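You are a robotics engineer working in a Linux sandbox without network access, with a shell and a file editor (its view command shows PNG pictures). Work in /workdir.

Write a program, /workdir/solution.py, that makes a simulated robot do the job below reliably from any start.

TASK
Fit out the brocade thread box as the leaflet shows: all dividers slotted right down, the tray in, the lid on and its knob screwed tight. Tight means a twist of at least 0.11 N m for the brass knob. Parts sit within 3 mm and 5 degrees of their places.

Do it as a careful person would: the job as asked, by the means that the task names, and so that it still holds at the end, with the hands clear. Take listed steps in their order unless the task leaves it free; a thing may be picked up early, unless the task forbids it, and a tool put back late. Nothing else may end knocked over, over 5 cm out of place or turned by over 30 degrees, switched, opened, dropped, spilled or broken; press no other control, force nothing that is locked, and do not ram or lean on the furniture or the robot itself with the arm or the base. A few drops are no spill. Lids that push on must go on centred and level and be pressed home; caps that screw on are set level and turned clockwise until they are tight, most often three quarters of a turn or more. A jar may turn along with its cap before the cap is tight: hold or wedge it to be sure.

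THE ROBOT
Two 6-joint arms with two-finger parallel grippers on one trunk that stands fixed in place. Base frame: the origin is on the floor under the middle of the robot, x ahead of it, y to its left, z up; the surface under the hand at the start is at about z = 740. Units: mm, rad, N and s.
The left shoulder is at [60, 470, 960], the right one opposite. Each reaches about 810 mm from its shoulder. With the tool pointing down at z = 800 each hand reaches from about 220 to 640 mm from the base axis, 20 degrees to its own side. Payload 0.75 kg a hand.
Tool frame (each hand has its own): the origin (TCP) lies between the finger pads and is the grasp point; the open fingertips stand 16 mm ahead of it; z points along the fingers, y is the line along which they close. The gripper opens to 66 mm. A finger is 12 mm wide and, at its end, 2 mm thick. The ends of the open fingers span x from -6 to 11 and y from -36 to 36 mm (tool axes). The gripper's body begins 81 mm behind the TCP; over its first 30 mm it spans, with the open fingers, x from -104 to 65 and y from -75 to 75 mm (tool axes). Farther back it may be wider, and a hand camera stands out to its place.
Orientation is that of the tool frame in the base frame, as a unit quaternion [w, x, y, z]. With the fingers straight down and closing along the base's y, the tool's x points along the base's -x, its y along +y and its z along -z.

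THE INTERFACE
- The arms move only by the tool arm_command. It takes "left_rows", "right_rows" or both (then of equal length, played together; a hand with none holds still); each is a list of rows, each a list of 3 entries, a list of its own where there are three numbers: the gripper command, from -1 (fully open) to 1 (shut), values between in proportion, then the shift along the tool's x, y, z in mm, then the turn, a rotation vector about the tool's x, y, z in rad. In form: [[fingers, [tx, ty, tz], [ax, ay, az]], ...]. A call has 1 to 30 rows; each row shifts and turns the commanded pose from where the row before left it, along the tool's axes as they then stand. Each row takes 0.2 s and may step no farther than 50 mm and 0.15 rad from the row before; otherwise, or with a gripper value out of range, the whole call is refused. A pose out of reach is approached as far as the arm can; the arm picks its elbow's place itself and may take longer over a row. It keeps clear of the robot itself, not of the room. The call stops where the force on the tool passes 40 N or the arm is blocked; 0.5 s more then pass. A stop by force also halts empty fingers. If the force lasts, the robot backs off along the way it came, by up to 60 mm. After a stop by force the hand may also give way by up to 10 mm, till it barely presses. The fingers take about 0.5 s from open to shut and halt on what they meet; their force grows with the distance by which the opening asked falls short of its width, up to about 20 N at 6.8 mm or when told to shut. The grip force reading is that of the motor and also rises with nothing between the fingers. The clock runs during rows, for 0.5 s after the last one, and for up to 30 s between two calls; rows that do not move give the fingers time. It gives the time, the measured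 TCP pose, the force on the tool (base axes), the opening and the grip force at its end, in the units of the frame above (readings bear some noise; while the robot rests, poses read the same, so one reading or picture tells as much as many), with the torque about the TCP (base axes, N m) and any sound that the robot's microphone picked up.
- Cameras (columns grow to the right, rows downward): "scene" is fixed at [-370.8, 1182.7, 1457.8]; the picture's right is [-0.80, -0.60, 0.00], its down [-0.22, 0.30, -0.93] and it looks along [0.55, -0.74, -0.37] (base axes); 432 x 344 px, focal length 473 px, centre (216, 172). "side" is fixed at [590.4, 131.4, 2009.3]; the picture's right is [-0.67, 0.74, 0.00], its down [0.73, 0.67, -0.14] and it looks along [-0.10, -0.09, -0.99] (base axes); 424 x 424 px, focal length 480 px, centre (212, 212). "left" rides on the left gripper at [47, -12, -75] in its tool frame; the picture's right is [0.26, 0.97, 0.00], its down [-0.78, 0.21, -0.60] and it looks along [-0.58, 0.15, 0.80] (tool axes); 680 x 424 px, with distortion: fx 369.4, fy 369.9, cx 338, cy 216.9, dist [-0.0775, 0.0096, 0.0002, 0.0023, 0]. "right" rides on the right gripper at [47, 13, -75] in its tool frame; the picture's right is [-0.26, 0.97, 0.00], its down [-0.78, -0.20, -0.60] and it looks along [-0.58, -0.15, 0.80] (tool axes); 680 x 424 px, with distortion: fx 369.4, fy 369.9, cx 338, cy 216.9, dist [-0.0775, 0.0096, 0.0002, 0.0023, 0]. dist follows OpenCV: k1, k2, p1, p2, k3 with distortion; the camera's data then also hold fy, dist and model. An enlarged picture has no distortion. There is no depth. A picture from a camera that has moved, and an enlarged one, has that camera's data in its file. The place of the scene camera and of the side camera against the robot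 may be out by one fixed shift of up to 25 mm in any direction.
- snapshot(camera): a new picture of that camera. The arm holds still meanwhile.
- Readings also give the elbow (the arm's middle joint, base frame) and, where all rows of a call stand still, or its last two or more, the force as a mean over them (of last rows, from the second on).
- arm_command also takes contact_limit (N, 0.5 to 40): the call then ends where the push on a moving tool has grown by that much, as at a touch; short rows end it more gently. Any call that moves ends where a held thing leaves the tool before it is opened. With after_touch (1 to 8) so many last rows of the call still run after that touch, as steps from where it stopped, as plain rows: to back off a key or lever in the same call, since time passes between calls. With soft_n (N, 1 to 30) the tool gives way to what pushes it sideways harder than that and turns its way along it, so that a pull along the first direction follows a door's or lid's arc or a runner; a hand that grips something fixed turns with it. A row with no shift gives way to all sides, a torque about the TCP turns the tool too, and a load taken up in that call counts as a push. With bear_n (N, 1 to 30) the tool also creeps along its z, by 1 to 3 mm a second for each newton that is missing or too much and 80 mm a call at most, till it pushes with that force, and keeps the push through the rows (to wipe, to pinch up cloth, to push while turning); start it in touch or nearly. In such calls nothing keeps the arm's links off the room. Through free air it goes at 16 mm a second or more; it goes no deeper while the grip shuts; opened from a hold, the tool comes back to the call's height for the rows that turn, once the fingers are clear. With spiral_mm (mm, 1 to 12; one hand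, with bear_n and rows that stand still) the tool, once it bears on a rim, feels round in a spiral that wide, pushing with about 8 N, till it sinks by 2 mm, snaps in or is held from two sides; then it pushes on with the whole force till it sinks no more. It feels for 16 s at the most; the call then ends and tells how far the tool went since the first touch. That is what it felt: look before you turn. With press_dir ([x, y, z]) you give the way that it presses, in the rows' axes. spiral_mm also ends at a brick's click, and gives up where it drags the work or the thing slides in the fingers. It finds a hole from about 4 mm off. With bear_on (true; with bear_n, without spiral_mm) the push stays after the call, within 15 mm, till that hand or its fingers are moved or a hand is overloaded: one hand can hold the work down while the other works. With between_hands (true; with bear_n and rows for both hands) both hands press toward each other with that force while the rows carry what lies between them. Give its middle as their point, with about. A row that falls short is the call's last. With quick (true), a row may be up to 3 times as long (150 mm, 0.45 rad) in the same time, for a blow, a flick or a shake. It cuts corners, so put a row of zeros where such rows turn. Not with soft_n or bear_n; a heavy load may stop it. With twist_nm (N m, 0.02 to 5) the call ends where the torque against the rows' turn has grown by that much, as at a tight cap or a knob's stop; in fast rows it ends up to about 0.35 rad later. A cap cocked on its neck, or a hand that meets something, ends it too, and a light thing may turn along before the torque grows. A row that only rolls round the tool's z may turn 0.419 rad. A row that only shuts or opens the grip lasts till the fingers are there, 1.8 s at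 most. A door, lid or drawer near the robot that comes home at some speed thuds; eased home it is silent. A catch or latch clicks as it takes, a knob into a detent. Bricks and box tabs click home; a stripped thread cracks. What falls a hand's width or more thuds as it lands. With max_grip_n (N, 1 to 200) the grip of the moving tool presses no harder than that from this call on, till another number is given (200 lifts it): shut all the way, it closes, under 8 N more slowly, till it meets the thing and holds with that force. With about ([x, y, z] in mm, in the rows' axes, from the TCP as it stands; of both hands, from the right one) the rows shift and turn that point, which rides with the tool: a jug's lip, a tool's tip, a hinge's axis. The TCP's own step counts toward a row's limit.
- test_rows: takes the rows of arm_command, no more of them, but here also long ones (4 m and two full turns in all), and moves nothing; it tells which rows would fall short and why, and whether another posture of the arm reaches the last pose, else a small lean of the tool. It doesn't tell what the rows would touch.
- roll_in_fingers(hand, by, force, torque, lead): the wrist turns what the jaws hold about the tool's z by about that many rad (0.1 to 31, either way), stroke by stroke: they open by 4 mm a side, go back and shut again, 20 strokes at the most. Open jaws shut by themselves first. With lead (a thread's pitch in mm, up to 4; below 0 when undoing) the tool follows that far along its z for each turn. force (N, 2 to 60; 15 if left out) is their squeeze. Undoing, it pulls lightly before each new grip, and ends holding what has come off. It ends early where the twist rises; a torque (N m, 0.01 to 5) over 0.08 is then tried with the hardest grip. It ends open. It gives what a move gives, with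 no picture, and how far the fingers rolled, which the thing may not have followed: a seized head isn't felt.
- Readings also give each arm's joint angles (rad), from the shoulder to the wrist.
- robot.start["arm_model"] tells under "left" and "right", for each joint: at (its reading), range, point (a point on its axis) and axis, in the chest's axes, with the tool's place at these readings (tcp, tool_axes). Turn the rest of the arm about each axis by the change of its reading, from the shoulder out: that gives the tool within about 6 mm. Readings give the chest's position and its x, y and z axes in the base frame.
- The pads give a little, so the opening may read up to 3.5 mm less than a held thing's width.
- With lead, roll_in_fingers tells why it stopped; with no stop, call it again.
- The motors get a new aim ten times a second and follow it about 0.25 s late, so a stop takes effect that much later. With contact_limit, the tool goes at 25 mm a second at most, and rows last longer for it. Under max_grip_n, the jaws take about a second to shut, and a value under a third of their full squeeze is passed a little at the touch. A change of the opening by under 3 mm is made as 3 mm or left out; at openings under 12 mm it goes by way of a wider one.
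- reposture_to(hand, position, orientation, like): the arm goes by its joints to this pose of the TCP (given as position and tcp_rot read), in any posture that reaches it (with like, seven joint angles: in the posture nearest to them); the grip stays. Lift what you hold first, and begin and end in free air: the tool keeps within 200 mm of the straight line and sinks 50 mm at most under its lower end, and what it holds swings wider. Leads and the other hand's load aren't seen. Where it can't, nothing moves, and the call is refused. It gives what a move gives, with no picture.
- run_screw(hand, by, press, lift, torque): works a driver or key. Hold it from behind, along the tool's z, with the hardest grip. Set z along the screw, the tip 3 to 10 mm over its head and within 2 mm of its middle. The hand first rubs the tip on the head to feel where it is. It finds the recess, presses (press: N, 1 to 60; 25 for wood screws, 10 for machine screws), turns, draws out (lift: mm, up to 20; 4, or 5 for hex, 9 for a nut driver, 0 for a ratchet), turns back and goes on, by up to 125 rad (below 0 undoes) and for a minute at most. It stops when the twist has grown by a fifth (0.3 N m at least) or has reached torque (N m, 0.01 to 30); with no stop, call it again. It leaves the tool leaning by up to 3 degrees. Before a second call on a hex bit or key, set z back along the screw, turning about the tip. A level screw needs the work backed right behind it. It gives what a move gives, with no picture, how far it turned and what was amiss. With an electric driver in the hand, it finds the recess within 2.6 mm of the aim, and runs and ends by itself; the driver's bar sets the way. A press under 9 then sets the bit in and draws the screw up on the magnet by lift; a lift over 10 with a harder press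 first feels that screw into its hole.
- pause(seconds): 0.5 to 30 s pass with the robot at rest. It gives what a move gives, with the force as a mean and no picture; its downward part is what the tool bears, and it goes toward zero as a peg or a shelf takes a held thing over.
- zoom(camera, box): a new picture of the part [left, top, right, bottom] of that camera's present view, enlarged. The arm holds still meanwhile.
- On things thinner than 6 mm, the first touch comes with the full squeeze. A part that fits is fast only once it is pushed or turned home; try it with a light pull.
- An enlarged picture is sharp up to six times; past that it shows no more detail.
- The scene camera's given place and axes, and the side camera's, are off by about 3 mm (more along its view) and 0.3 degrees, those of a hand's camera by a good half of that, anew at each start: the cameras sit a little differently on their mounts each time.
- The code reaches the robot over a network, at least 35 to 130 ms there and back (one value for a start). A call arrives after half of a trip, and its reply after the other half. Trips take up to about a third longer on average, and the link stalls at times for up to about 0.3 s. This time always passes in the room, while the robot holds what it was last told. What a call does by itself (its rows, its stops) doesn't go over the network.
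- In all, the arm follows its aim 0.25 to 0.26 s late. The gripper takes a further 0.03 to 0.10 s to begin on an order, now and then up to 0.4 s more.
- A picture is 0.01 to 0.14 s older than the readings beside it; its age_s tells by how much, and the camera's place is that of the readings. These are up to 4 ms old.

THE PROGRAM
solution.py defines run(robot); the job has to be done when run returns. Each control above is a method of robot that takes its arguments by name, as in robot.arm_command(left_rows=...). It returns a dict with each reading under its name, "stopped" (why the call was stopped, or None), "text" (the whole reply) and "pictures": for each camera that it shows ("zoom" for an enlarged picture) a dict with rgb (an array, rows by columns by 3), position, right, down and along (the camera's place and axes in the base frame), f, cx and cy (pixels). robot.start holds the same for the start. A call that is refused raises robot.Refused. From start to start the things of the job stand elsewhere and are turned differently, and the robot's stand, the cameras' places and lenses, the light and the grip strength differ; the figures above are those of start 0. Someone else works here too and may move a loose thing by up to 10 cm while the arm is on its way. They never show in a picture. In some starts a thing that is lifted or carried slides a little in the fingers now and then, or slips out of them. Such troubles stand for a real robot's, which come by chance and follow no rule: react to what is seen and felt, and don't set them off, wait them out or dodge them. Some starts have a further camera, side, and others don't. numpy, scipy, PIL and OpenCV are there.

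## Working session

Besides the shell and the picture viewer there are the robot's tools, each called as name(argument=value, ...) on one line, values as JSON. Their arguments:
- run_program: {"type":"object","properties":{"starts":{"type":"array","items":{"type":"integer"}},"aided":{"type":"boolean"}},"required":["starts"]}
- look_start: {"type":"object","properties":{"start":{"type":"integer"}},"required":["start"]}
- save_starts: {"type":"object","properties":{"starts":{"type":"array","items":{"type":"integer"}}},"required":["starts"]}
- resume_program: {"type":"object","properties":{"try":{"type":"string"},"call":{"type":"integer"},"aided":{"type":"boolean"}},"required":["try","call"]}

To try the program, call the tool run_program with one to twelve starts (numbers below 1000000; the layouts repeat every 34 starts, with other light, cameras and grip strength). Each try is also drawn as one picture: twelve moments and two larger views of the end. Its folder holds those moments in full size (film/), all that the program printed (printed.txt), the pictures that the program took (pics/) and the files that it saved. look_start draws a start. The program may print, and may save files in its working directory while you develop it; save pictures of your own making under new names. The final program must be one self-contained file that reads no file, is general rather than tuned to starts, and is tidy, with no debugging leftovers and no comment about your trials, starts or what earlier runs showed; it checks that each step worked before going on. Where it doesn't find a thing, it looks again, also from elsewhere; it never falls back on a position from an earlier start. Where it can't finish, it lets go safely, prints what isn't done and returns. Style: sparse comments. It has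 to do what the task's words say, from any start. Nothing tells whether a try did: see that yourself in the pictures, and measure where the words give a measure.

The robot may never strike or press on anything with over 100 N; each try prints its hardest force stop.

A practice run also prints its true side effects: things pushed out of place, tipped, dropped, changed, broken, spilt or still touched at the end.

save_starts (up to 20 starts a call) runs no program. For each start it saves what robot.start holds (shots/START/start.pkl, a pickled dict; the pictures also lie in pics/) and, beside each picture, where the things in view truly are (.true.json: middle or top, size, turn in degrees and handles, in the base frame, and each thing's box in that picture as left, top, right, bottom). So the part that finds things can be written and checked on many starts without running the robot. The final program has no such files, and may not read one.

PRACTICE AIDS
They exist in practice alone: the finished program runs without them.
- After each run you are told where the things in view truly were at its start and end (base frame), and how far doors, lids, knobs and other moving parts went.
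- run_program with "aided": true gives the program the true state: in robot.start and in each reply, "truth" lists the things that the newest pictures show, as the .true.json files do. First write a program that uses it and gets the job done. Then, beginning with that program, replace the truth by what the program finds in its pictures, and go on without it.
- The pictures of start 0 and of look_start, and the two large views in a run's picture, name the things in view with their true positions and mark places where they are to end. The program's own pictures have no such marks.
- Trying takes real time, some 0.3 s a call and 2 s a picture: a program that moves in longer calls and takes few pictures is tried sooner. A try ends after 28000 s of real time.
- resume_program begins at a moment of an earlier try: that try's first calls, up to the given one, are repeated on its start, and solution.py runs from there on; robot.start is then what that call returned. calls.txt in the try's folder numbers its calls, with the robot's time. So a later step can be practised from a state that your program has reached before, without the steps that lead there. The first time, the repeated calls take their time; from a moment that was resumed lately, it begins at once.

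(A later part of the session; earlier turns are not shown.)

```bash
cd /workdir && cat src/e_cell.py
```

```text
# ---------------------------------------------------------------- the work cell

BOARD_TOP, BOARD_HEIGHT, LID_REST, TIPS = 746., 6., 12., 16.
CLEAR = BOARD_TOP + BOX[2] + 80
# The board's outline in the frame of its rack, whose x points toward the box.
BOARD = np.array([(-140., -190.), (660., 190.)])
OVERVIEWS = {'right': ((520, -20), (380, -140), (470, -320)), 'left': ((520, 20), (360, 140), (500, 300))}
# For each part that is searched for: the steps in mm and degrees, the slack in pixels, and the least score, count and tint.
SEARCH = {'box': (10, 6, 7, .7, 170, -9), 'tray': (10, 6, 7, .42, 130, .2), 'lid': (10, 6, 7, .58, 70, 1.4),
          'long': (6, 4, 5, .66, 120, .12)}
COUNTS = {'long': 2, 'cross': 3, 'low': 3}
FALLEN = spread(4., [12., 2., 3.])
DROPPED = spread([6., 6., 7.], [5., 5., 3.])


class Thing:
    """A part and its pose, which is kept against whatever carries it: an arm, another thing or nothing."""

    def __init__(self, kind, T=np.eye(4), carrier=None):
        self.kind, self.hold, self.shape, self.carrier = kind, kind, SHAPES[kind], carrier
        self.resting, self.done, self.origin, self.last_grasp = True, False, T, None
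        self.put(T)

    @property
    def T(self):
        return self.rel if self.carrier is None else self.carrier.T @ self.rel

    @property
    def p(self):
        return self.T[:3, 3]

    @property
    def middle(self):
        return apply(self.T, self.shape.middle)

    def put(self, T):
        self.rel = T if self.carrier is None else inv(self.carrier.T) @ T

    def attach(self, carrier):
        T, self.carrier = self.T, carrier
        self.put(T)

    def corners(self):
        return apply(self.T, self.shape.corners)


def gap(a, b, shifts=np.zeros(3)):
    """The distance between two things' footprints, with the first moved by each of the shifts."""
    axes = np.vstack([level(t.T)[:3, :2].T for t in (a, b)])
    A, B, moved = a.corners() @ axes.T, b.corners() @ axes.T, shifts @ axes.T
    return np.maximum(A.min(0) + moved - B.max(0), B.min(0) - A.max(0) - moved).max(-1)


def grid(lo, hi, step, z=0.):
    return np.array(list(product(np.arange(lo[0], hi[0], step), np.arange(lo[1], hi[1], step), [z])), float)


def level(T, height=0.):
    """T set upright about the point at that height."""
    return turned(apply(T, (0, 0, height)) - height * UP, yaw_of(T))


def doubt(view, T, mm, deg):
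    """The covariance of a pose T that comes from not knowing the camera's."""
    return carried(spread(mm, deg), inv(view.T) @ T)


def calibrate(arms, sightings, places):
    """Finds the arms' errors and the places where the box has stood, and how far each sighting is off.

    A sighting is an arm, its joints, the number of the place, the box in the camera's frame and the covariance of that."""
    n = len(ERRORS)
    weights = [np.linalg.cholesky(np.linalg.inv(cov + carried(spread(.35, .07), Z))).T for *_, Z, cov in sightings]

    def unpack(x):
        errors = {arm: x[i * n:i * n + n] * ERRORS for i, arm in enumerate(arms)}
        return errors, [turned((u, v, BOARD_TOP + 2 * x[2 * n]), yaw) for u, v, yaw in x[2 * n + 1:].reshape(-1, 3)]

    def misses(x):
        errors, boxes = unpack(x)
        return np.array([W @ offset(arm.camera(q, errors[arm]) @ Z, boxes[k])
                         for (arm, q, k, Z, _), W in zip(sightings, weights)])

    x = np.concatenate([arm.errors / ERRORS for arm in arms] + [[0]] + [np.r_[T[:2, 3], yaw_of(T)] for T in places])
    x = least_squares(lambda x: np.r_[misses(x).ravel(), x[:2 * n + 1]], x, loss='soft_l1', f_scale=2., max_nfev=12).x
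    errors, places[:] = unpack(x)
    for arm in arms:
        arm.errors = errors[arm]
    return np.linalg.norm(misses(x), axis=1)


class Cell:
    """The two arms and what they know of the things on the board."""

    def __init__(self, robot):
        self.robot = robot
        self.left, self.right = self.arms = [Arm(robot, name) for name in HANDS]
        self.things, self.rack, self.floor = [], None, BOARD_TOP
        self.box, self.tray, self.lid, self.knob = (Thing(kind) for kind in ('box', 'tray', 'lid', 'knob'))
        self.sightings, self.places, self.rest, self.watched = [], [], None, None
        self.left.mate, self.right.mate = self.right, self.left

    def nearer(self, p):
        return self.left if p[1] > 0 else self.right

    def of_kind(self, kind):
        return [t for t in self.things if t.kind == kind]

    def inside(self, P):
        """How far within the board's outline the points are."""
        P = apply(inv(self.rack.T), P)[..., :2]
        return np.minimum(P - BOARD[0], BOARD[1] - P).min(-1)

    def ground(self, thing, P):
        """The height of what a thing stands on at each of these places; one that has fallen may be on the box or the lid."""
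        z = np.full(len(P), self.floor) - (BOARD_HEIGHT * (self.inside(P) < -8) if self.rack else 0)
        if thing is self.lid:
            z[np.linalg.norm((P - self.rest.p)[:, :2], axis=1) < 50 if self.rest else ...] = self.floor + LID_REST
        if self.rest and thing in (self.tray, self.lid, self.knob):
            under, size = (self.lid, LID) if thing is self.knob else (self.box, BOX)
            z[(np.abs(apply(inv(under.T), P)[:, :2]) < size[:2] / 2).all(1)] = under.p[2] + size[2]
        return z

    def grounded(self, view, thing, T):
        """The pose T of a standing thing, moved along the sight line to the height of what it stands on."""
        z, top = self.ground(thing, T[None, :3, 3])[0], thing.shape.corners[-1, 2]
        point = apply(T, top * UP)
        T = pose(view.on_plane(view.project(point), z + top)[0] - point) @ T
        return level(T, RAIL[2] / 2 if thing.kind in DIVIDERS else top)

    def rise(self, arm, z=CLEAR):
        T = arm.tool(arm.goal)
        if T[2, 3] < z - 1:
            arm.glide(arm.drawn_in(raised(T, z - T[2, 3])), 25, 0, 0)

    def park(self, *arms):
        for arm in arms:
            T = pose(arm.shoulder + [230, -40 * arm.side, 90], pointing(0))
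            if np.linalg.norm(arm.T[:3, 3] - T[:3, 3]) > 30:
                self.rise(arm)
                arm.travel(T)

    def survey(self, arm, aim, turn=0., distance=520., steep=62., points=None):
        """A picture of the board about that point."""
        self.park(arm.mate)
        self.rise(arm)
        p = np.r_[aim[:2], BOARD_TOP if points is None else points[:, 2].mean()]
        poses = [arm.viewpoint(p, arm.bearing(p) + np.radians(turn), np.radians(steep - i), distance) for i in range(0, 25, 6)]
        arm.travel(next((T for T in poses if arm.stretch(T) < REACH - 5 and arm.can(T)), arm.drawn_in(poses[2])))
        return arm.look(points)

    def measure(self, view, thing, own=(2., 1.5), camera=(1.5, .4), tries=2, T=None, more=()):
        """Fits a thing that lies about at T. own is a covariance, or mm and degrees along the board."""
        T = thing.T if T is None else T
        if np.ndim(own) == 1:
            own = spread([own[0], own[0], .4], [.15, .15, own[1]])
        hiding = [(t.shape.blocks, t.T) for t in self.things if t is not thing] + [(GRIPPER, view.other)]
        return fit([view, *more], thing.shape, T, own + doubt(view, T, *camera), hiding, tries)

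    def standing(self, view, thing, near=None):
        """The upright poses that a view suggests for a thing."""
        step, turn, slack, *_ = SEARCH[thing.kind]
        spots = grid((200, -600), (820, 560), step)
        spots[:, 2] = self.ground(thing, spots)
        if near is not None:
            spots = spots[np.linalg.norm((spots - near)[:, :2], axis=1) < 70]
        if self.rack:
            spots = spots[(self.inside(spots) > -70) & (apply(inv(self.rack.T), spots)[:, 1] < BOARD[1, 1] + 10)]
        high = spots[:, 2] > self.floor + LID_REST + 1
        return [T for places in (spots[~high], spots[high])
                for T in islice(sweep(view, thing.shape, places, np.radians(np.arange(0, 180, turn)), slack), 8)]

    def propped(self, view, thing):
        """The poses that a view suggests for a thing that leans on the box."""
        rim, found = self.box.corners()[1::2], []
        for way, slope, turn in product(np.radians(np.arange(0, 360, 15)), np.radians([20, 26, 34, 44, 56]), np.arange(20) * np.pi / 20):
            R = rot([0, 0, yaw_of(self.box.T) + way]) @ rot([0, slope, 0])
            T = pose(rim[(rim @ R[:, 2]).argmax()], R @ rot([0, 0, turn]))
            T = pose(R[:, 0] * (apply(T, thing.shape.corners)[:, 2].min() - self.floor) / np.sin(slope)) @ T
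            shifts = np.outer(np.arange(-100, 101, 10) + (self.box.p - T[:3, 3]) @ R[:, 1], R[:, 1])
            score = merits(view, thing.shape, T, shifts, SEARCH[thing.kind][2])
            found.append((score.max(), pose(shifts[score.argmax()]) @ T))
        return [T for _, T in sorted(found, key=lambda f: -f[0])[:10]]

    def likeliest(self, view, thing, fits):
        """The pose of the best of these fits that has the thing's colour, or None."""
        *_, score, count, tinted = SEARCH[thing.kind]
        for found in sorted(fits, key=lambda f: -f.score * f.count):
            if found.good(score, count) and (thing.shape.hue is None or tint(view, thing.shape, found.T) @ thing.shape.hue > tinted):
                return found.T
        return None

    def spot(self, view, thing, near=None):
        """The pose at which a view best shows a thing standing on the board, or None."""
        step, turn, *_ = SEARCH[thing.kind]
        own, camera = (.6 * step, min(.6 * turn, 4)), (3., .8) if self.places else (6., 2.)
        return self.likeliest(view, thing, [self.measure(view, thing, own, camera, T=T) for T in self.standing(view, thing, near)])

    def searching(self, thing, views):
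        """Pictures in which to look for a thing: those at hand, where it last was, and then all over."""
        yield from views
        for turn in (0, 25, -25):
            if thing in self.things:
                yield self.survey(self.nearer(thing.p), thing.p, turn)
            for arm in self.arms[::1 if thing.kind in DIVIDERS else -1]:
                for aim in OVERVIEWS[arm.name]:
                    yield self.survey(arm, aim, turn)

    def find(self, thing, views=()):
        """Finds a thing that stands on the board; a second look, aimed at it, has to bear it out."""
        for view in self.searching(thing, views):
            T = self.spot(view, thing)
            if T is not None:
                view = self.survey(self.nearer(T[:3, 3]), T[:3, 3], 0, 450)
                T = self.spot(view, thing, T[:3, 3])
            if T is not None:
                thing.put(self.grounded(view, thing, T))
                if thing not in self.things:
                    self.things.append(thing)
                return view
        raise Trouble(f'the {thing.kind} was not found')

    def best_dropped(self, views, thing, poses):
        return self.likeliest(views[0], thing, [self.measure(views[0], thing, DROPPED, T=T, more=views[1:]) for T in poses])

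    def find_dropped(self, thing):
        """Finds the tray or the lid after a fall; either may lie aslant, on the box or in it."""
        seat = self.box.T @ SEATS[thing.kind][0]
        for view in self.searching(thing, ()):
            T = self.best_dropped([view], thing, [seat] + self.standing(view, thing) + self.propped(view, thing))
            log('DROPPED?', view.n, None if T is None else show(T))  #dev
            if T is not None:
                p, corners = T[:3, 3], apply(T, 1.3 * thing.shape.corners)
                views = [self.survey(self.nearer(p), p, turn, 400, steep, corners) for turn, steep in ((-25, 68), (25, 50))]
                T = self.best_dropped(views, thing, [T] * 3)
            if T is not None:
                heights = apply(T, thing.shape.corners - thing.shape.corners[0, 2] * UP)[::2, 2] - self.ground(thing, T[None, :3, 3])
                thing.resting = np.abs(heights).max() < 5
                thing.put(self.grounded(views[0], thing, T) if thing.resting else T)
                log('DROPPED IS', show(T), heights, [(a['centre'], a['tilt'], a['yaw'], a['foot_top_z']) for k, _, a in true_things() if k == thing.kind], np.round(apply(T, (0, 0, {'lid': 10, 'tray': 13}[thing.kind])), 1))  #dev
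                return
        raise Trouble(f'the {thing.kind} was not found again')

    def knob_near(self, p):
        """Looks closely at a place from three sides; true if the knob is there, whose pose and way of resting it notes."""
        knob, views, turns = self.knob, [], np.arange(0, 360, 10)
        for turn, steep in ((0, 80), (-35, 55), (35, 55)):
            p = np.r_[p[:2], self.ground(knob, p[None])]
            view = self.survey(self.nearer(p), p, turn, 290, steep, p + 2.5 * knob.shape.corners - 14 * UP)
            score, T = max((match_knob([view], pose(p), rest, turns) for rest in KNOB_RESTS), key=lambda f: f[0])
            log('knob near', np.round(p), view.n, round(score, 2), show(T))  #dev
            if score > .72:
                views, p = views + [view], T[:3, 3]
            elif not views and (turn or score < .1):
                return False
        fits = {rest: match_knob(views, pose(p), rest, turns) for rest in KNOB_RESTS}
        hole = np.median([bore(view, fits['upturned knob'][1][:3, 3] + KNOB[1] * UP) for view in views])
        merits = {'knob': .02 if knob in self.things else 2, 'upturned knob': 1 if hole > .15 else -1}
        knob.hold = max(fits, key=lambda rest: fits[rest][0] + merits.get(rest, 0))
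        T = fits[knob.hold][1]
        log('KNOB IS', knob.hold, show(T), [round(float(f[0]), 2) for f in fits.values()], round(hole, 2), [(a['centre'], a['tilt'], a['yaw']) for k, _, a in true_things() if k == 'knob'])  #dev
        knob.put(T if KNOB_RESTS[knob.hold] % 180 else turned(T[:3, 3], self.nearer(p).bearing(p) + np.pi / 2))
        return True

    def find_knob(self, views=()):
        """Finds the knob on the board or on the lid."""
        for view in self.searching(self.knob, views):
            for uv in brass_spots(view)[:3]:
                low, high = (view.on_plane(uv, z + KNOB[1] / 2) for z in (self.floor, self.lid.p[2] + LID[2]))
                p = (high if self.ground(self.knob, high)[0] > self.floor else low)[0]
                if self.inside(p) > -70 and self.knob_near(p):
                    return
        raise Trouble('the knob was not found')

    def best_fallen(self, views, card, poses, least=(.5, 50)):
        """The best fit of a divider from any of these poses that has its colour and isn't one of its fellows, or None."""
        loose, options = carried(FALLEN, pose(-card.shape.middle)), [(-np.inf, None)]
        fellows = [t.middle for t in self.of_kind(card.kind) if t is not card]
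        for T in poses:
            T = self.measure(views[0], card, loose, (1., .3), T=T, more=views[1:]).T
            fits = [self.measure(view, card, spread(1., .5), (1., .3), T=T) for view in views]
            T = between(fits[0].T, fits[-1].T, .5)
            p, bottom = apply(T, card.shape.middle), apply(T, card.shape.corners)[:, 2].min()
            possible = np.linalg.norm(fellows - p, axis=1).min() > 14 and bottom > self.floor - BOARD_HEIGHT - 8
            if possible and all(found.good(*least) for found in fits):
                if max(tint(view, card.shape, T) @ card.shape.hue for view in views) > .12:
                    options.append((sum(found.score for found in fits) - np.linalg.norm((p - card.middle)[:2]) / 1000, T))
        return max(options, key=lambda o: o[0])[1]

    def find_fallen(self, card):
        """Finds a divider that has fallen, whether it stands, leans or lies."""
        middle, spots = card.shape.middle, grid((200, -200), (820, 560), 6, self.floor + RAIL[2] / 2)
        spots, turns = spots[self.inside(spots) > -70], np.radians(np.arange(0, 180, 5))
        for view in self.searching(card, ()):
            poses = [T for lie in (pose(), pose((0, middle[2], 0), rot([np.pi / 2, 0, 0])))
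                     for T in islice(sweep(view, card.shape, spots, turns, 5, lie), 12)]
            T = self.best_fallen([view], card, [card.T] + poses, (.45, 40))
            if T is not None:
                p, corners = apply(T, middle), apply(T, 1.3 * card.shape.corners)
                views = [self.survey(self.nearer(p), p, turn, 330, steep, corners) for turn, steep in ((-20, 70), (20, 50))]
                T = self.best_fallen(views, card, [T @ about(middle, (a, 0, 0)) for a in np.arange(12) * np.pi / 6])
            if T is not None:
                card.put(max((T, T @ about(middle, (np.pi, 0, 0))), key=lambda U: sum(slotted(v, card.kind, U) for v in views)))
                card.resting = False
                return
        raise Trouble(f'a {card.kind} divider was not found again')

    def cards_beside(self, view, T):
        """The dividers, as worth, kind and pose, that best fill a row of slots in which one of them stands at T."""
        fits, sure = {}, {0: level(T)}
        for slot in sorted(range(-7, 8), key=abs):
            near = min(sure, key=lambda s: abs(s - slot))
            for kind in COUNTS:
                found = self.measure(view, Thing(kind), (1.5, .5), (1., .3), T=sure[near] @ pose((0, 40 * (slot - near), 0)))
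                worth = found.score * min(found.count / 40, 1) + .5 * min(tint(view, SHAPES[kind], found.T) @ HUES[kind], .3)
                fits[slot, kind] = worth, kind, level(found.T)
            worth, _, U = max((fits[slot, kind] for kind in COUNTS), key=lambda f: f[0])
            if worth > .65:
                sure[slot] = U
        kinds, rows = [kind for kind, n in COUNTS.items() for _ in range(n)], []
        for first in range(-7, 1):
            table = [[fits[first + i, kind] for kind in kinds] for i in range(len(kinds))]
            order = linear_sum_assignment([[-f[0] for f in line] for line in table])[1]
            rows.append([line[k] for line, k in zip(table, order)])
        return max(rows, key=lambda row: sum(f[0] for f in row))

    def find_rack(self, views=()):
        """Finds the dividers, and from their row the rack and the board."""
        first = Thing('long')
        view = self.find(first, views)
        self.things.remove(first)
        for turn, least in ((0, .62), (-20, .55), (20, .5), (-40, .45), (0, .42), (None, .4)):
            cards = self.cards_beside(view, self.measure(view, first, (4., 1.5)).T)
            log('cards', [(round(float(w), 2), k) for w, k, _ in cards])  #dev
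            worths = np.array([card[0] for card in cards])
            if worths.min() > least and np.median(worths) > .65:
                places, weights = np.array([T[:3, 3] for _, _, T in cards]), worths ** 2
                along, middle = np.polyfit(RACK_SLOTS, places, 1, w=weights)
                T = turned(np.r_[middle[:2], self.floor], np.arctan2(-along[0], along[1]))
                self.rack = Thing('rack', T if apply(inv(T), self.box.p)[0] > 0 else T @ turned((0, 0, 0), np.pi))
                self.things.append(self.rack)
                self.things += [Thing(kind, T @ pose((0, y, 0)), self.rack) for (_, kind, _), y in zip(cards, RACK_SLOTS)]
                return
            if turn is not None:
                aim = max([first.p] + [T[:3, 3] for w, _, T in cards if w > .65], key=lambda p: p[0]) - (185, 0, 0)
                view = self.survey(self.nearer(aim), aim, turn, 480, 52)
        raise Trouble('the dividers were not all found')

    def calibration_views(self, arm, box):
        target, way = box.p + 50 * UP, arm.bearing(box.p)
        for turn, elevation, distance, roll in ((0, 50, 360, 0), (-28, 42, 380, 25), (0, 36, 300, -40), (0, 66, 290, 55),
                                                (30, 52, 320, 0), (10, 68, 380, -50), (-10, 48, 470, 45), (0, 58, 240, -10)):
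            for flatter in (0, 8, 16, 24):
                T = arm.viewpoint(target, way + np.radians(turn), np.radians(elevation - flatter), distance, np.radians(roll))
                if T[2, 3] > BOARD_TOP + 150 and arm.stretch(T) < REACH - 10 and arm.joints(T) is not None:
                    yield T
                    break

    def calibrate(self):
        """Looks at the box from several postures of each arm and works out the arms' errors."""
        box, least = self.box, 3 if self.places else 5
        for _ in range(3):
            sightings, places = list(self.sightings), self.places + [box.T]
            for arm in self.arms:
                self.park(arm.mate)
                self.rise(arm)
                for T in islice(self.calibration_views(arm, Thing('box', box.T)), 6 if self.places else 8):
                    arm.travel(T)
                    view = arm.look()
                    seen = sum(s[0] is arm for s in sightings)
                    found = self.measure(view, box, camera=(4., 1.2) if seen > 1 else (8., 3.), tries=4)
                    if found.good(.66, 120):
                        sightings.append((arm, view.q, len(self.places), inv(view.T) @ found.T, found.cov))
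                        if seen < 2:
                            calibrate(self.arms, sightings, places)
                            box.put(places[-1])
            if sightings:
                sightings = [s for s, miss in zip(sightings, calibrate(self.arms, sightings, places)) if miss < 6]
            if all(sum(s[0] is arm and s[2] == len(self.places) for s in sightings) >= least for arm in self.arms):
                calibrate(self.arms, sightings, places)
                if self.places:
                    self.rack.put(places[0] @ inv(self.places[0]) @ self.rack.T)
                box.put(places[-1])
                self.floor, self.sightings, self.places = box.p[2], sightings, places
                return
            self.find(box)
        raise Trouble('the cameras could not be matched to the arms')

    def look_around(self):
        views = {}
        for arm in self.arms:
            views[arm] = [self.survey(arm, aim) for aim in OVERVIEWS[arm.name][::-1]]
            arm.find_mount(views[arm])
        self.find(self.box, views[self.right][::-1] + views[self.left][::-1])
        self.calibrate()
        for arm in self.arms:
            for view in views[arm]:
                view.T = arm.camera(view.q)
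        self.find_rack(views[self.left] + views[self.right])
        for thing in (self.tray, self.lid):
            self.find(thing, views[self.right] + views[self.left])
        self.find_knob(views[self.right] + views[self.left])
        self.things.append(self.knob)
        for thing in (self.box, self.tray, self.lid, self.knob):
            thing.attach(self.rack)
        self.rest = copy(self.lid)
```

```bash
cd /workdir && cat src/f_hands.py
```

```text
# ---------------------------------------------------------------- handling

IN_HAND = spread([2., 1., 2.], [1., 3., 1.])
STEADY = spread([.8, .5, .8], [.5, 1.5, .4])
SLID = spread([5., 1., 5.], [1., 8., 2.])
LEANING = carried(spread(0., [4., 0., 0.]), pose((0, 0, -RAIL[2] / 2)))
ROCKING = carried(spread([1., .5, .3], [5., .3, 2.]), pose((0, 0, -DIVIDERS['low'][1] / 2)))
# Where a hand looks from, against its grasp, before it takes a divider from the other.
PEEKS = np.array([about((0, 0, TIPS), (.45, 0, 0)) @ pose((80, 0, -180)), backed(pose(), 55)])
FINGERTIP = np.array([(-3, 0, TIPS), (9, 0, TIPS)])
BY_EDGES = ' by edges'
# For each part: the height of what is pinched, how deep the fingers take it, its width between them,
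# the most that they may lean, and how far over its seat it has to pass.
HOLDS = {'long': (40., 30., CARD, 36, 88.), 'cross': (40., 30., CARD, 21, 88.), 'low': (22., 12., CARD, 27, 45.),
         'tray': (SPINE_TOP, 18., CARD, 36, 48.), 'lid': (LID[2] + STUD, 9., 6., 45, 22.),
         'knob': (KNOB[1], 12., KNOB[0], 36, 26.), 'lid by knob': (LID[2] + KNOB[1], 11., KNOB[0], 36, 22.),
         'tipped knob': (18., 13., KNOB[0], 36, 26.), 'sideways knob': (18., 14., KNOB[0], 36, 26.),
         'upturned knob': (12., 9.5, KNOB[0], 36, 26.),
         **{kind + BY_EDGES: (height, height, height, 24, 0.) for kind, (_, height, _, _) in DIVIDERS.items()}}
# How far the hand can lean over flat ground, toward its camera and away from it.
LEANS = (45, -36)
# For each divider: the height in its base at which it enters its slots, and how askew it passes the box's rim.
ENTRIES = {'long': (LEDGE - .5, 14.), 'cross': (FLOOR + 19.5, 17.), 'low': (TRAY_FLOOR + 13.5, 0.)}
SEATS = {'long': [pose((0, y, FLOOR)) for y in LONG_AT], 'cross': [turned((x, 0, FLOOR), np.pi / 2) for x in CROSS_AT],
         'tray': [pose((0, 0, LEDGE))], 'low': [turned((x, 0, TRAY_FLOOR), np.pi / 2) for x in CROSS_AT],
         'lid': [pose((0, 0, BOX[2] - PLUG))], 'knob': [pose((0, 0, LID[2]))]}
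# Twists in N m: the first is enough if the fingers then slip, the second is aimed at.
FIRM, TIGHT = .13, .2
# How far the hand aims below a knob that it turns, so that it keeps the lid down.
BEAR = 6.


def pinch(point, yaw, lean, middle=3.):
    """The tool's pose with the middle of its fingertips at that point; lean is in degrees."""
    return pose(point, pointing(yaw, np.radians(lean))) @ pose((-middle, 0, -TIPS))


def turns_of(kind, seat):
    n = 8 if kind == 'knob' else 2
    return np.array([seat @ turned((0, 0, 0), 2 * np.pi * i / n) for i in range(n)])


def edge_grasps(kind):
    """Ways to take a lying divider by its edges, from either face, and what each costs."""
    length, height, _, _ = DIVIDERS[kind]
    ways = list(product((0, length / 2 - 11, 11 - length / 2), (1, -1), (0, np.pi), (0, 8, 16, 24)))
    grasps = [pose((x, 0, height / 2), rot([face * np.pi / 2, 0, 0])) @ pinch(-5 * UP, yaw, lean) for x, face, yaw, lean in ways]
    return np.array(grasps), np.array([abs(x) / 10 + lean / 4 for x, _, _, lean in ways])


def end_grasp(kind):
    """A pinch on a divider's end, along its length."""
    length, height, _, _ = DIVIDERS[kind]
    return pose((length / 2 - 20, 0, height / 2), rot([0, np.pi / 2, 0])) @ pinch((0, 0, 0), np.pi, 0)


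@cache
def grasps_of(kind, upright=False):
    """Ways to pinch a part, in its own frame, and what each costs; upright keeps to those for standing the knob up."""
    if kind.endswith(BY_EDGES):
        return edge_grasps(kind.removesuffix(BY_EDGES))
    top, depth, _, most, _ = HOLDS[kind]
    turns, step = (2, 3) if kind in DIVIDERS or kind == 'tray' else (2 if KNOB_RESTS.get(kind) else 24, 9)
    ways = product(np.arange(turns) * 2 * np.pi / turns, [0] if upright else range(0, most + 1, step))
    if upright and KNOB_RESTS.get(kind):
        ways = zip((np.pi, 0), LEANS)
    grasps, costs = [], []
    for yaw, lean in ways:
        a = np.radians(lean)
        point = rot([0, 0, yaw]) @ [depth / 2 * np.tan(a), 0, top - depth + 6 * abs(np.sin(a))]
        grasps.append(pinch(point, yaw, lean, 0. if kind in KNOB_RESTS else 3.))
        costs.append((lean - (0 if kind in KNOB_RESTS else 9)) ** 2 / 25)
    return np.array(grasps), np.array(costs)


def clashes(T, width, points, margin=5.):
    """Whether a hand at T, open that wide, would meet any of the points."""
    blocks = GRIPPER + [[[-margin, -margin - width / 2, -margin], [margin, margin + width / 2, 0]]]
    P = apply(inv(T), points)[:, None]
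    return ((P > blocks[:, 0]) & (P < blocks[:, 1])).all(2).any()


class Hands(Cell):
    """Picking up, lining up and setting down."""

    def watch(self, eye, height=80., lower=0.):
        """Brings the idle hand's camera to where it sees the box and what is held over it."""
        target = self.box.p + height * UP
        for azimuth, elevation in ((52, 42), (62, 42), (42, 42), (72, 45), (62, 34), (52, 52), (80, 36)):
            T = eye.viewpoint(target, -eye.side * np.radians(azimuth), np.radians(elevation - lower), 400)
            if eye.can(T):
                if np.linalg.norm(eye.T[:3, 3] - T[:3, 3]) > 25:
                    self.rise(eye)
                    eye.travel(T)
                    eye.glide(T)
                    self.watched = None
                return
        raise Trouble('there is no place to watch the box from')

    def approach(self, arm, T):
        """Goes to T, or as near it as the arm reaches, from high enough to pass over everything."""
        self.rise(arm)
        heights = (CLEAR - T[2, 3], 0) if T[2, 3] < CLEAR - 25 else (0,)
        arm.travel(*[arm.drawn_in(raised(T, z)) for z in heights])

    def leave(self, arm):
        arm.glide(arm.drawn_in(raised(arm.tool(arm.goal), 45), 0), 12, 0, 0)
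        arm.width = OPEN
        self.rise(arm)

    def check(self, arm, part, mm, deg, least=.45):
        """Measures a part from where the hand is."""
        if part is self.knob:
            view = arm.look(apply(part.T, part.shape.corners * 1.7))
            score, T = match_knob([view], part.T, part.hold, np.linspace(-15, 15, 7))
            log('knob check', view.n, part.hold, '%.2f' % score, show(T), showd(offset(part.T, T)))  #dev
            seen = score > .72
        else:
            view = arm.look(part.corners())
            found = self.measure(view, part, self.looseness(part, mm, deg), (.8, .15))
            seen, T = found.good(least, 12), self.grounded(view, part, found.T) if part.resting else found.T
        if not seen:
            raise Lost(f'the {part.kind} is not where it was')
        part.put(T)

    def looseness(self, part, mm, deg):
        if not part.resting:
            return spread(mm, 2 * deg)
        return spread([mm, mm, .4], [.15, .15, deg]) + LEANING * (part.kind in DIVIDERS)

    def take(self, arm, part, grasp):
        _, depth, width, _, _ = HOLDS[part.hold]
        way = yaw_of(part.T @ grasp) + np.pi
        if part.kind in DIVIDERS:
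            way += np.sign(wrap(arm.bearing(part.p) - way)) * np.radians(50)
        elif part.kind != 'tray':
            way = arm.bearing(part.p)
        distance, steep = 330 if part.kind in ('tray', 'lid') else 270, np.radians(67 if part is self.knob else 55)
        views = [arm.drawn_in(arm.viewpoint(part.p + 15 * UP, w, steep, distance)) for w in (way, arm.bearing(part.p))]
        self.approach(arm, next((T for T in views if arm.can(T)), views[-1]))
        self.check(arm, part, 4., 2.)
        back = 30 * (part is self.knob)
        self.approach(arm, backed(raised(part.T @ grasp, depth + 40 - back), back))
        self.check(arm, part, *((2., .7) if part.kind == 'lid' else (.7, .3)), least=.3)
        T, part.origin = part.T @ grasp, part.T
        by_edges = part.hold.endswith(BY_EDGES)
        if by_edges:
            ground = self.ground(part, part.middle[None])[0]
            part.put(raised(part.T, max(ground + CARD / 2 - part.middle[2], 0)))
            T = raised(T, max(ground - 1.5 - apply(T, FINGERTIP)[:, 2].min(), 0))
        arm.grip(width + 14)
        free = arm.settle(raised(T, depth + 5)) and arm.settle(T, 6, (1.5, 1.5, 1.5, 1, 1, 1), 4)
        if not free and arm.T[2, 3] > T[2, 3] + 5:
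            raise Lost(f'something is in the way over the {part.kind}')
        log('at grasp', showd(offset(T, arm.T)))  #dev
        if part.kind == 'tray':
            found = self.measure(arm.look(), part, (1., .5), (1., .3))
            if found.shown > 25 and found.score < .3:
                raise Lost('the tray has moved')
        arm.grip(0, gentle=by_edges)
        log('shut', arm.opening, arm.force)  #dev
        self.take_hold(arm, part)
        arm.glide(raised(T, 20), 4, rest=4)
        log('lift', arm.opening, showd(offset(raised(T, 20), arm.T)), arm.force)  #dev
        self.rise(arm)

    def take_hold(self, arm, part):
        """Notes that the shut fingers hold a part, which they have drawn to the middle between them."""
        top, depth, width, _, _ = HOLDS[part.hold]
        if not arm.holds(width):
            raise Lost(f'the fingers missed the {part.kind}')
        part.attach(arm)
        part.rel = pose((0, -apply(part.rel, (0, 0, top - depth / 2))[1], 0)) @ part.rel
        part.resting, arm.load = False, width

    def meet(self, card, grasp):
        """Holds a divider out to the other hand, which is to take it by that grasp; either end may count as its front."""
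        giver, taker = card.carrier, card.carrier.mate
        ways = product((300, 380, 460), (-60, 0, 60), (1060, 1130, 1200), (-.5, 0, .5), (.5, .8, 1.1), np.arange(12) * np.pi / 6)
        gives = np.array([pose(p, pointing(giver.bearing(p) + yaw, lean) @ rot([0, 0, roll])) for *p, yaw, lean, roll in ways])
        rels = turns_of(card.kind, card.rel)
        steps = rels @ grasp
        takes = gives[:, None] @ steps
        apart = np.linalg.norm(steps[:, :3, 3] - 120 * (steps[:, :3, 2] - UP), axis=1)
        costs = giver.unease(gives)[:, None] + taker.unease(takes) + 2 * (apart.max() - apart)
        for index in np.argsort(costs, axis=None)[:np.isfinite(costs).sum()]:
            i, g = np.unravel_index(index, costs.shape)
            if giver.can(gives[i], backed(gives[i], 120)) and taker.can(takes[i, g], *takes[i, g] @ PEEKS):
                log('meeting', costs[i, g], apart, g, gives[i][:3, 3], gives[i][:3, 2], takes[i, g][:3, 2], giver.joints(gives[i]), taker.joints(takes[i, g]))  #dev
                card.rel = rels[g]
                self.park(taker)
                giver.travel(gives[i])
                giver.settle(gives[i])
                return
        raise Trouble('the hands have no place to meet')

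    def hand_over(self, card, grasp):
        """Passes a divider to the other hand, which pinches its faces."""
        giver, taker = card.carrier, card.carrier.mate
        self.meet(card, grasp)
        taker.travel(card.T @ grasp @ PEEKS[0])
        for _ in range(3):
            for peek, own in zip(PEEKS, (spread(4., 2.), spread([.5, 1.5, .5], .7))):
                taker.glide(card.T @ grasp @ peek, 15)
                found = self.measure(taker.look(card.corners()), card, own, (.3, .1), 4)
                if found.good(.45, 20):
                    card.put(found.T)
            T = card.T @ grasp
            truly(self, card, 'offered')  #dev
            taker.grip(CARD + 22)
            taker.settle(backed(T, 40), 8)
            taker.settle(T, 6)
            taker.grip(0)
            log('passed', taker.opening, showd(offset(T, taker.T)), taker.force, giver.force)  #dev
            if taker.holds(CARD):
                giver.grip(giver.load + 16)
                card.hold = card.kind
                card.origin = raised(card.T, self.box.p[2] + BOX[2] - card.corners()[:, 2].min())
                self.take_hold(taker, card)
                truly(self, card, 'taken')  #dev
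                giver.glide(backed(giver.tool(giver.goal), 110), 12, 0, 0)
                giver.width = OPEN
                return self.park(giver)
            taker.grip(OPEN)
            taker.glide(backed(T, 55))
        raise Trouble(f'the {taker.name} hand could not take a divider over')

    def let_go(self, arm, part, base, seat):
        arm.grip(HOLDS[part.hold][2] + 11)
        part.last_grasp = arm, inv(part.rel)
        part.carrier, part.rel = base, seat

    def sight(self, eye, base, part=None, own=IN_HAND):
        """Measures the box, the base in it and a part, all in one picture."""
        view = eye.look(np.vstack([self.box.corners(), (part or base).corners()]))
        for spreads in ((2.5, 1.5), (7., 4.)):
            found = self.measure(view, self.box, spreads, (.3, .08) if self.watched is eye else (1., .3))
            if found.good(.55, 40):
                self.box.put(found.T)
                self.watched = eye
                break
        if base is self.tray:
            found = self.measure(view, base, (.7, .3), (.1, .03))
            if found.good(.5, 60):
                base.put(found.T)
        if part is None:
            return True
        if part.carrier in self.arms:
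            pads = pose((0, 0, -10)) @ part.rel
            found = self.measure(view, part, carried(own, pads), (.3, .1))
            if not found.good(.6, 25):
                slid = self.measure(view, part, carried(SLID, pads), (.3, .1), 4)
                found = slid if slid.score > found.score + .1 else found
        else:
            found = self.measure(view, part, own, (.3, .1))
        if found.good(.45, 25):
            part.put(found.T)
        return found.good(.45, 25)

    def bring(self, part, T, pace=5., within=(1., 1., 2., .6, .6, .4), tries=2):
        """Settles the hand so that the part in it is at T."""
        return part.carrier.settle(T @ inv(part.rel), pace, within, tries, T)

    def slot_in(self, arm, card, base, seat):
        """Lines a divider up at the mouths of its slots and lets it slide down them."""
        entry, skew = ENTRIES[card.kind]
        skew *= np.sign(wrap(arm.bearing(base.p) - yaw_of(base.T @ seat @ inv(card.rel)) - np.pi))
        rim = self.box.p[2] + BOX[2] - base.p[2]

        def at(z, yaw=0., aside=0.):
            return base.T @ raised(seat, z - seat[2, 3]) @ turned((0, aside, 0), np.radians(yaw))

        def tell(s):  #dev
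            log(s, showd(offset(base.T @ seat, card.T)), arm.force, arm.opening)  #dev
        self.approach(arm, at(rim + 50, skew) @ inv(card.rel))
        self.bring(card, at(rim + 12, skew), 10, (2, 2, 3, 1, 1, 1))
        self.sight(arm.mate, base, card)
        tell('hover')  #dev
        if skew:
            self.bring(card, at(rim + 4, skew), tries=1)
            self.bring(card, at(LEDGE + 6, skew))
            self.bring(card, at(LEDGE + 6), 8, tries=1)
            self.sight(arm.mate, base, card, STEADY)
            tell('square seen')  #dev
        for aside in (0, 0, 2, -2, 3.5, -3.5):
            self.bring(card, at(entry + 4, 0, aside), within=(1, .8, 2, 1, 1, .4))
            self.bring(card, at(entry, 0, aside), within=(1, .7, 1.8, 1, 1, .4), tries=6)
            tell('in')  #dev
            hold = inv(card.rel)
            if self.drop(arm, card, base, seat, aside):
                if card.kind == 'low':
                    self.straighten(arm, card, hold)
                return self.leave(arm)
            card.put(at(entry + 1, 0, aside))
            self.take_hold(arm, card)
            self.sight(arm.mate, base, card, SLID)
            tell('held again')  #dev
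        self.let_go(arm, card, base, inv(base.T) @ card.T)
        self.leave(arm)

    def drop(self, arm, card, base, seat, aside):
        """Lets a divider go and feels whether it has gone down; if not, the fingers end shut on it."""
        hold = inv(card.rel)
        # With the fingertips 5 mm over where the card's top belongs, they shut on nothing once it is down.
        depth = HOLDS[card.kind][0] - apply(hold, FINGERTIP)[:, 2].min()
        over = base.T @ seat @ pose((0, aside, depth + 5))
        self.let_go(arm, card, base, seat)
        for again in range(3):
            if again:
                arm.glide(raised(arm.tool(arm.goal), -4), 2, rest=4)
                arm.grip(CARD + 11)
            if again or card.kind != 'long':
                arm.settle(over @ hold, 5, (2, .7, 1.8, 1, 1, .4), 4, over)
            arm.grip(0)
            log('feel', arm.opening, showd(offset(over, arm.T @ inv(hold))))  #dev
            if arm.opening < 1:
                return True
        return False

    def straighten(self, arm, card, hold):
        """Pinches a low divider beside the tray's spine, as it can lean in its slot."""
        T = card.T @ pose((22 * np.sign(hold[0, 0]), 0, 0)) @ hold
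        arm.grip(CARD + 11)
        arm.glide(raised(T, HOLDS['low'][1] + 5), 6, rest=0)
        arm.settle(raised(T, 1), 4, (2.5, .6, 2, 1, 1, 1), 4, card.T)
        arm.grip(0)
        log('straighten', arm.opening, showd(offset(card.T, arm.T @ inv(T) @ card.T)), arm.force)  #dev
        arm.grip(CARD + 11)

    def lower_in(self, arm, tray, box, seat):
        """Sets the tray into the box: one corner first, then level along each of the two walls there."""
        half, dip = TRAY[:2] / 2, 9.
        signs = np.sign(apply(inv(box.T), arm.shoulder)[:2])
        corner = seat[:3, :3].T @ np.r_[signs * half, 0]
        tilt = np.array([-signs[1] / half[1], signs[0] / half[0], 0]) * (dip + 6) / 2

        def at(z, gaps, shares):
            place = np.r_[signs * (BOX[:2] / 2 - WALL - gaps), z]
            return box.T @ pose(place, rot(tilt * np.r_[shares, 0]) @ seat[:3, :3]) @ pose(-corner)

        def tell(s):  #dev
            log(s, showd(offset(box.T @ seat, tray.T)), arm.force, arm.opening)  #dev
        self.hover(arm, tray, at(BOX[2] + 40, 1, (0, 0)))
        tell('hover')  #dev
        push = 2.
        for _ in range(5):
            self.bring(tray, at(BOX[2] + 6, 5, (1, 1)), 8)
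            self.sight(arm.mate, box, tray, STEADY)
            self.bring(tray, at(BOX[2] - dip, 5, (1, 1)), 4, (1.2, 1.2, 1.5, .6, .6, .3), 5)
            tell('dipped')  #dev
            for gaps, shares in (((5, -1), (1, 1)), ((5, -push - .5), (0, 1)), ((-1, -push), (0, 1)), ((-3, -push), (0, 0))):
                self.bring(tray, at(BOX[2] - dip, np.array(gaps), shares), 1.5, (1.5, 1.5, 2, 1, 1, 1))
            self.sight(arm.mate, box, tray)
            tell('level seen')  #dev
            # A long side that has stayed as high as the rim rides on it.
            near, far = apply(inv(box.T) @ tray.T, np.outer([1, -1], corner * [0, 1, 0]))[:, 2]
            log('sides', push, round(near, 1), round(far, 1))  #dev
            if max(near, far) < BOX[2] - 3.5:
                break
            push += 1.2 if far > near else -1.6
            self.bring(tray, at(BOX[2] + 8, 1, (0, 0)), 4, tries=1)
        self.bring(tray, box.T @ raised(seat, 4), 4, tries=1)
        tell('down')  #dev
        self.let_go(arm, tray, box, seat)
        self.leave(arm)

    def hover(self, arm, part, T):
        """Shows a part to the other hand's camera, high over the box."""
        self.approach(arm, T @ inv(part.rel))
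        arm.settle(arm.tool(arm.goal), tries=1)
        self.sight(arm.mate, self.box, part)

    def put_lid(self, arm, lid, box, seat):
        """Rests the lid on the rim with one corner dipped in, and rubs it toward that corner and back till it drops."""
        inward = np.r_[np.sign(apply(inv(box.T), arm.shoulder)[:2]), 0]
        tilt = rot(np.r_[-inward[1] / TRAY[1], inward[0] / TRAY[0], 0] * 9)
        # The dark lid shows its edges only well clear of the dark box.
        self.hover(arm, lid, box.T @ raised(seat, 105))
        self.bring(lid, box.T @ pose(-4 * inward + (BOX[2] + 14) * UP, tilt @ seat[:3, :3]), 8, (1.2, 1.2, 2, .8, .8, .4), 4)
        arm.rub(3.)
        log('down', showd(offset(box.T @ seat, lid.T)), arm.force, arm.opening)  #dev
        for share in (3.5, -3, 0):
            arm.rub(3., (apply(box.T, share * inward) - lid.p) * [1, 1, 0], 12)
            log('rub', showd(offset(box.T @ seat, lid.T)), arm.force, arm.opening)  #dev
        self.let_go(arm, lid, box, seat)
        self.leave(arm)

    def over_lid(self, arm, p):
        """The upright pose, at the wrist's present angle, in which the hand holds a knob that stands at p."""
        return pinch(p + NECK * UP, yaw_of(arm.tool(arm.goal)) + np.pi, 0, 0.)

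    def true_up(self, arm, knob, lid):
        """Stands the knob on the lid and pinches it crosswise, which leaves it upright and in the middle of the hand."""
        spot = apply(lid.T, LID[2] * UP) + 36 * unit((arm.shoulder - lid.p) * [1, 1, 0])
        arm.wind(0.)
        T = self.over_lid(arm, spot)
        arm.settle(raised(T, 24), 10, (2, 2, 3, 1, 1, 2), 2)
        arm.settle(raised(T, 7), 6, (1, 1, 1.5, .5, .5, 2))
        arm.glide(raised(T, -4), 1.5)
        tell(self, arm, 'stood')  #dev
        for angle in (0., np.pi / 2):
            self.let_go(arm, knob, lid, inv(lid.T) @ turned(np.r_[knob.p[:2], spot[2]], 0))
            arm.wind(angle)
            arm.settle(self.over_lid(arm, knob.p), 3, (.7, .7, 1, .5, .5, 2), 4)
            arm.grip(0)
            log('pinch', arm.opening, showd(offset(self.over_lid(arm, knob.p), arm.T)))  #dev
            self.take_hold(arm, knob)
        arm.glide(raised(arm.T, 25), 5, 0, 0)

    def find_stud(self, arm, lid, deg=1.):
        """Measures the lid with the hand's own camera, at four angles of the wrist."""
        arm.settle(arm.drawn_in(self.over_lid(arm, lid.p + 90 * UP), 0), 10, (2, 2, 3, 1, 1, 2), 2)
        views = []
        for angle in (2.4, .8, -.8, -2.4):
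            arm.wind(angle)
            views.append(arm.look())
        found = self.measure(views[0], lid, (2.5, deg), (1., .2), 4, more=views[1:])
        if found.good(.35, 40):
            self.box.put(turned(np.r_[found.T[:2, 3], lid.p[2]], yaw_of(found.T)) @ inv(lid.rel))

    def tug(self, arm, knob, lid, lift):
        """Lifts the knob a little and tells from the lid's pattern what share of that way the lid has stayed behind."""
        before = arm.look()
        z0 = arm.T[2, 3]  #dev
        arm.glide(raised(arm.T, lift), 1.5)
        after = arm.look()
        a, b = (view.smooth.mean(2).astype(np.uint8) for view in (before, after))
        mask = 1 - cv2.dilate(before.hidden, np.ones((25, 25), np.uint8))
        cv2.circle(mask, np.int32(after.project(apply(knob.T, 12 * UP))).tolist(), 90, 0, -1)
        spots = cv2.goodFeaturesToTrack(a, 200, .05, 8, mask=mask)
        if spots is None:
            return 1.
        spots = spots[:, 0]
        P = before.on_plane(spots, lid.p[2] + LID[2])
        flow, due = cv2.calcOpticalFlowPyrLK(a, b, spots, None)[0] - spots, after.project(P) - spots
        on_lid = (np.abs(apply(inv(lid.T), P)[:, :2]) < LID[:2] / 2 - 5).all(1)
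        shares = ((flow * due).sum(1) / (due * due).sum(1))[on_lid]
        log('tug', len(shares), 'lift %.1f' % (arm.T[2, 3] - z0), np.percentile(shares, [10, 50, 90]), arm.force)  #dev
        return np.median(shares) if len(shares) else 1.

    def start_thread(self, arm, knob, lid):
        """Lowers the knob over the stud and turns it, till a light pull shows that the thread has caught."""
        for attempt in range(14):
            if attempt % 2 == 0:
                self.true_up(arm, knob, lid)
                self.find_stud(arm, lid)
            aside = rot([0, 0, 2.4 * attempt]) @ [1.2 * (attempt > 2), 0, LID[2]]
            T = self.over_lid(arm, apply(lid.T, aside))
            T = pose(apply(T, (0, 0, TIPS + NECK)) - apply(T, knob.rel[:3, 3])) @ T
            arm.settle(raised(T, STUD + 12), 6, (.7, .7, 1.5, .5, .5, 2))
            arm.settle(raised(T, STUD + 4), 2, (.4, .4, 1.5, .5, .5, 2), 6)
            tell(self, arm, 'over')  #dev
            arm.glide(raised(T, 3), 1.5, rest=4)
            tell(self, arm, 'down')  #dev
            T = about(apply(T, knob.rel[:3, 3]), -1.6 * UP) @ T
            arm.glide(raised(T, 3), 14, rest=4)
            tell(self, arm, 'turned')  #dev
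            behind = self.tug(arm, knob, lid, 6)
            if behind > .25:
                behind = self.tug(arm, knob, lid, 4)
            if behind < .5:
                arm.glide(raised(T, 5), 1.5)
                return
            arm.glide(raised(T, STUD + 12), 4, rest=2)
        raise Lost('the knob does not start on its stud')

    def screw_on(self, arm, knob, lid, seat):
        """Sets the knob on its stud, unless it was left there, runs it down in strokes and tightens it."""
        if knob.carrier is arm:
            self.start_thread(arm, knob, lid)
        else:
            self.find_stud(arm, lid)
            knob.put(lid.T @ seat)
        tell(self, arm, 'caught'); leans(self, 'caught')  #dev
        p = np.r_[knob.p[:2], lid.p[2] + LID[2] + 1]
        self.let_go(arm, knob, lid, seat)
        for _ in range(16):
            self.rewind(arm, p)
            self.clasp(arm)
            snug = arm.roll(2 * WRIST, .2, 1., twist_nm=.06)
            log('stroke', bool(snug), arm.opening, arm.twist, arm.force, np.round(arm.T[:3, 3] - p, 1))  #dev
            self.unclasp(arm, 1. if snug else BEAR + 1)
            if snug and self.tighten(arm, p):
                # The box may have turned along with the knob.
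                self.find_stud(arm, lid, 5.)
                return self.leave(arm)
        raise Lost('the knob does not get tight')

    def rewind(self, arm, p):
        """Turns the open hand back about the knob at p."""
        arm.wind(-WRIST)
        arm.settle(self.over_lid(arm, p), 5, (1, 1, 1.5, .5, .5, 2), 5)

    def clasp(self, arm):
        """Grips the knob and bears down on it; softly at first, since a jolt tips the low dividers."""
        arm.grip(0, gentle=True)
        arm.grip(0)
        if not arm.holds(KNOB[0]):
            raise Lost('the knob has come off its stud')
        arm.roll(0., sink=BEAR)

    def unclasp(self, arm, ease):
        arm.width = KNOB[0] + 11
        arm.roll(0., sink=-ease)

    def tighten(self, arm, p):
        """Turns a snug knob in small steps; true if the twist has risen far enough over that of the empty hand."""
        self.rewind(arm, p)
        idle = []
        for _ in range(3):
            arm.roll(.1)
            idle.append(arm.twist)
        self.clasp(arm)
        twists, tight = [], False
        while len(twists) < 24 and not tight:
            arm.roll(.05, sink=.2)
            twists.append(arm.twist - max(np.median(idle), .02))
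            tight = sum(t > TIGHT for t in twists) > 1 or sum(t > FIRM for t in twists) > 5
        log('tighten', idle, np.round(twists, 2))  #dev
        self.unclasp(arm, BEAR + .2 * len(twists))
        return tight

    def set_down(self, arm, part, T):
        """Stands a part on the board at T."""
        self.approach(arm, raised(T, 40) @ inv(part.rel))
        self.bring(part, raised(T, 8), 8, (2, 2, 2, 1, 1, 2))
        arm.rub(2.)
        self.let_go(arm, part, self.rack, inv(self.rack.T) @ turned(np.r_[part.p[:2], T[2, 3]], yaw_of(part.T)))
        part.resting = True
        self.leave(arm)

    def push(self, arm, point, T, force, shift=(0, 0, 0)):
        """Bears down on a point with the shut fingertips and slides it by that shift; T turns the hand."""
        T = pose(point - apply(T, (3, 0, TIPS))) @ T
        self.approach(arm, raised(T, 50))
        arm.grip(0)
        arm.settle(raised(T, 5), 6)
        arm.rub(force)
        arm.rub(force, shift, 12)
        log('pushed', showd(offset(T, arm.T)), arm.force)  #dev
        self.leave(arm)

    def drag(self, arm, thing, grasp, width, path):
        """Pinches a wall or a rail of that width and slides the thing through the poses of the path."""
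        T = thing.T @ grasp
        self.approach(arm, raised(T, 45))
        arm.grip(width + 17)
        if not (arm.settle(raised(T, 24)) and arm.settle(T, 6, (1.5, 1.5, 1.5, 1, 1, 1))):
            raise Trouble(f'something is in the way over the {thing.kind}')
        arm.grip(0)
        log('pinched', thing.kind, arm.opening, showd(offset(T, arm.T)), arm.force)  #dev
        if arm.opening > 1:
            hold = inv(arm.T) @ thing.T
            for U in path:
                arm.glide(raised(U @ inv(hold), -1), 6, rest=4 if U is path[-1] else 0)
            T = arm.T @ hold
            log('dragged', show(T), 'aim', show(path[-1]), arm.opening, arm.force)  #dev
            thing.put(turned(np.r_[T[:2, 3], thing.p[2]], yaw_of(T)))
        arm.grip(width + 17)
        self.leave(arm)
```

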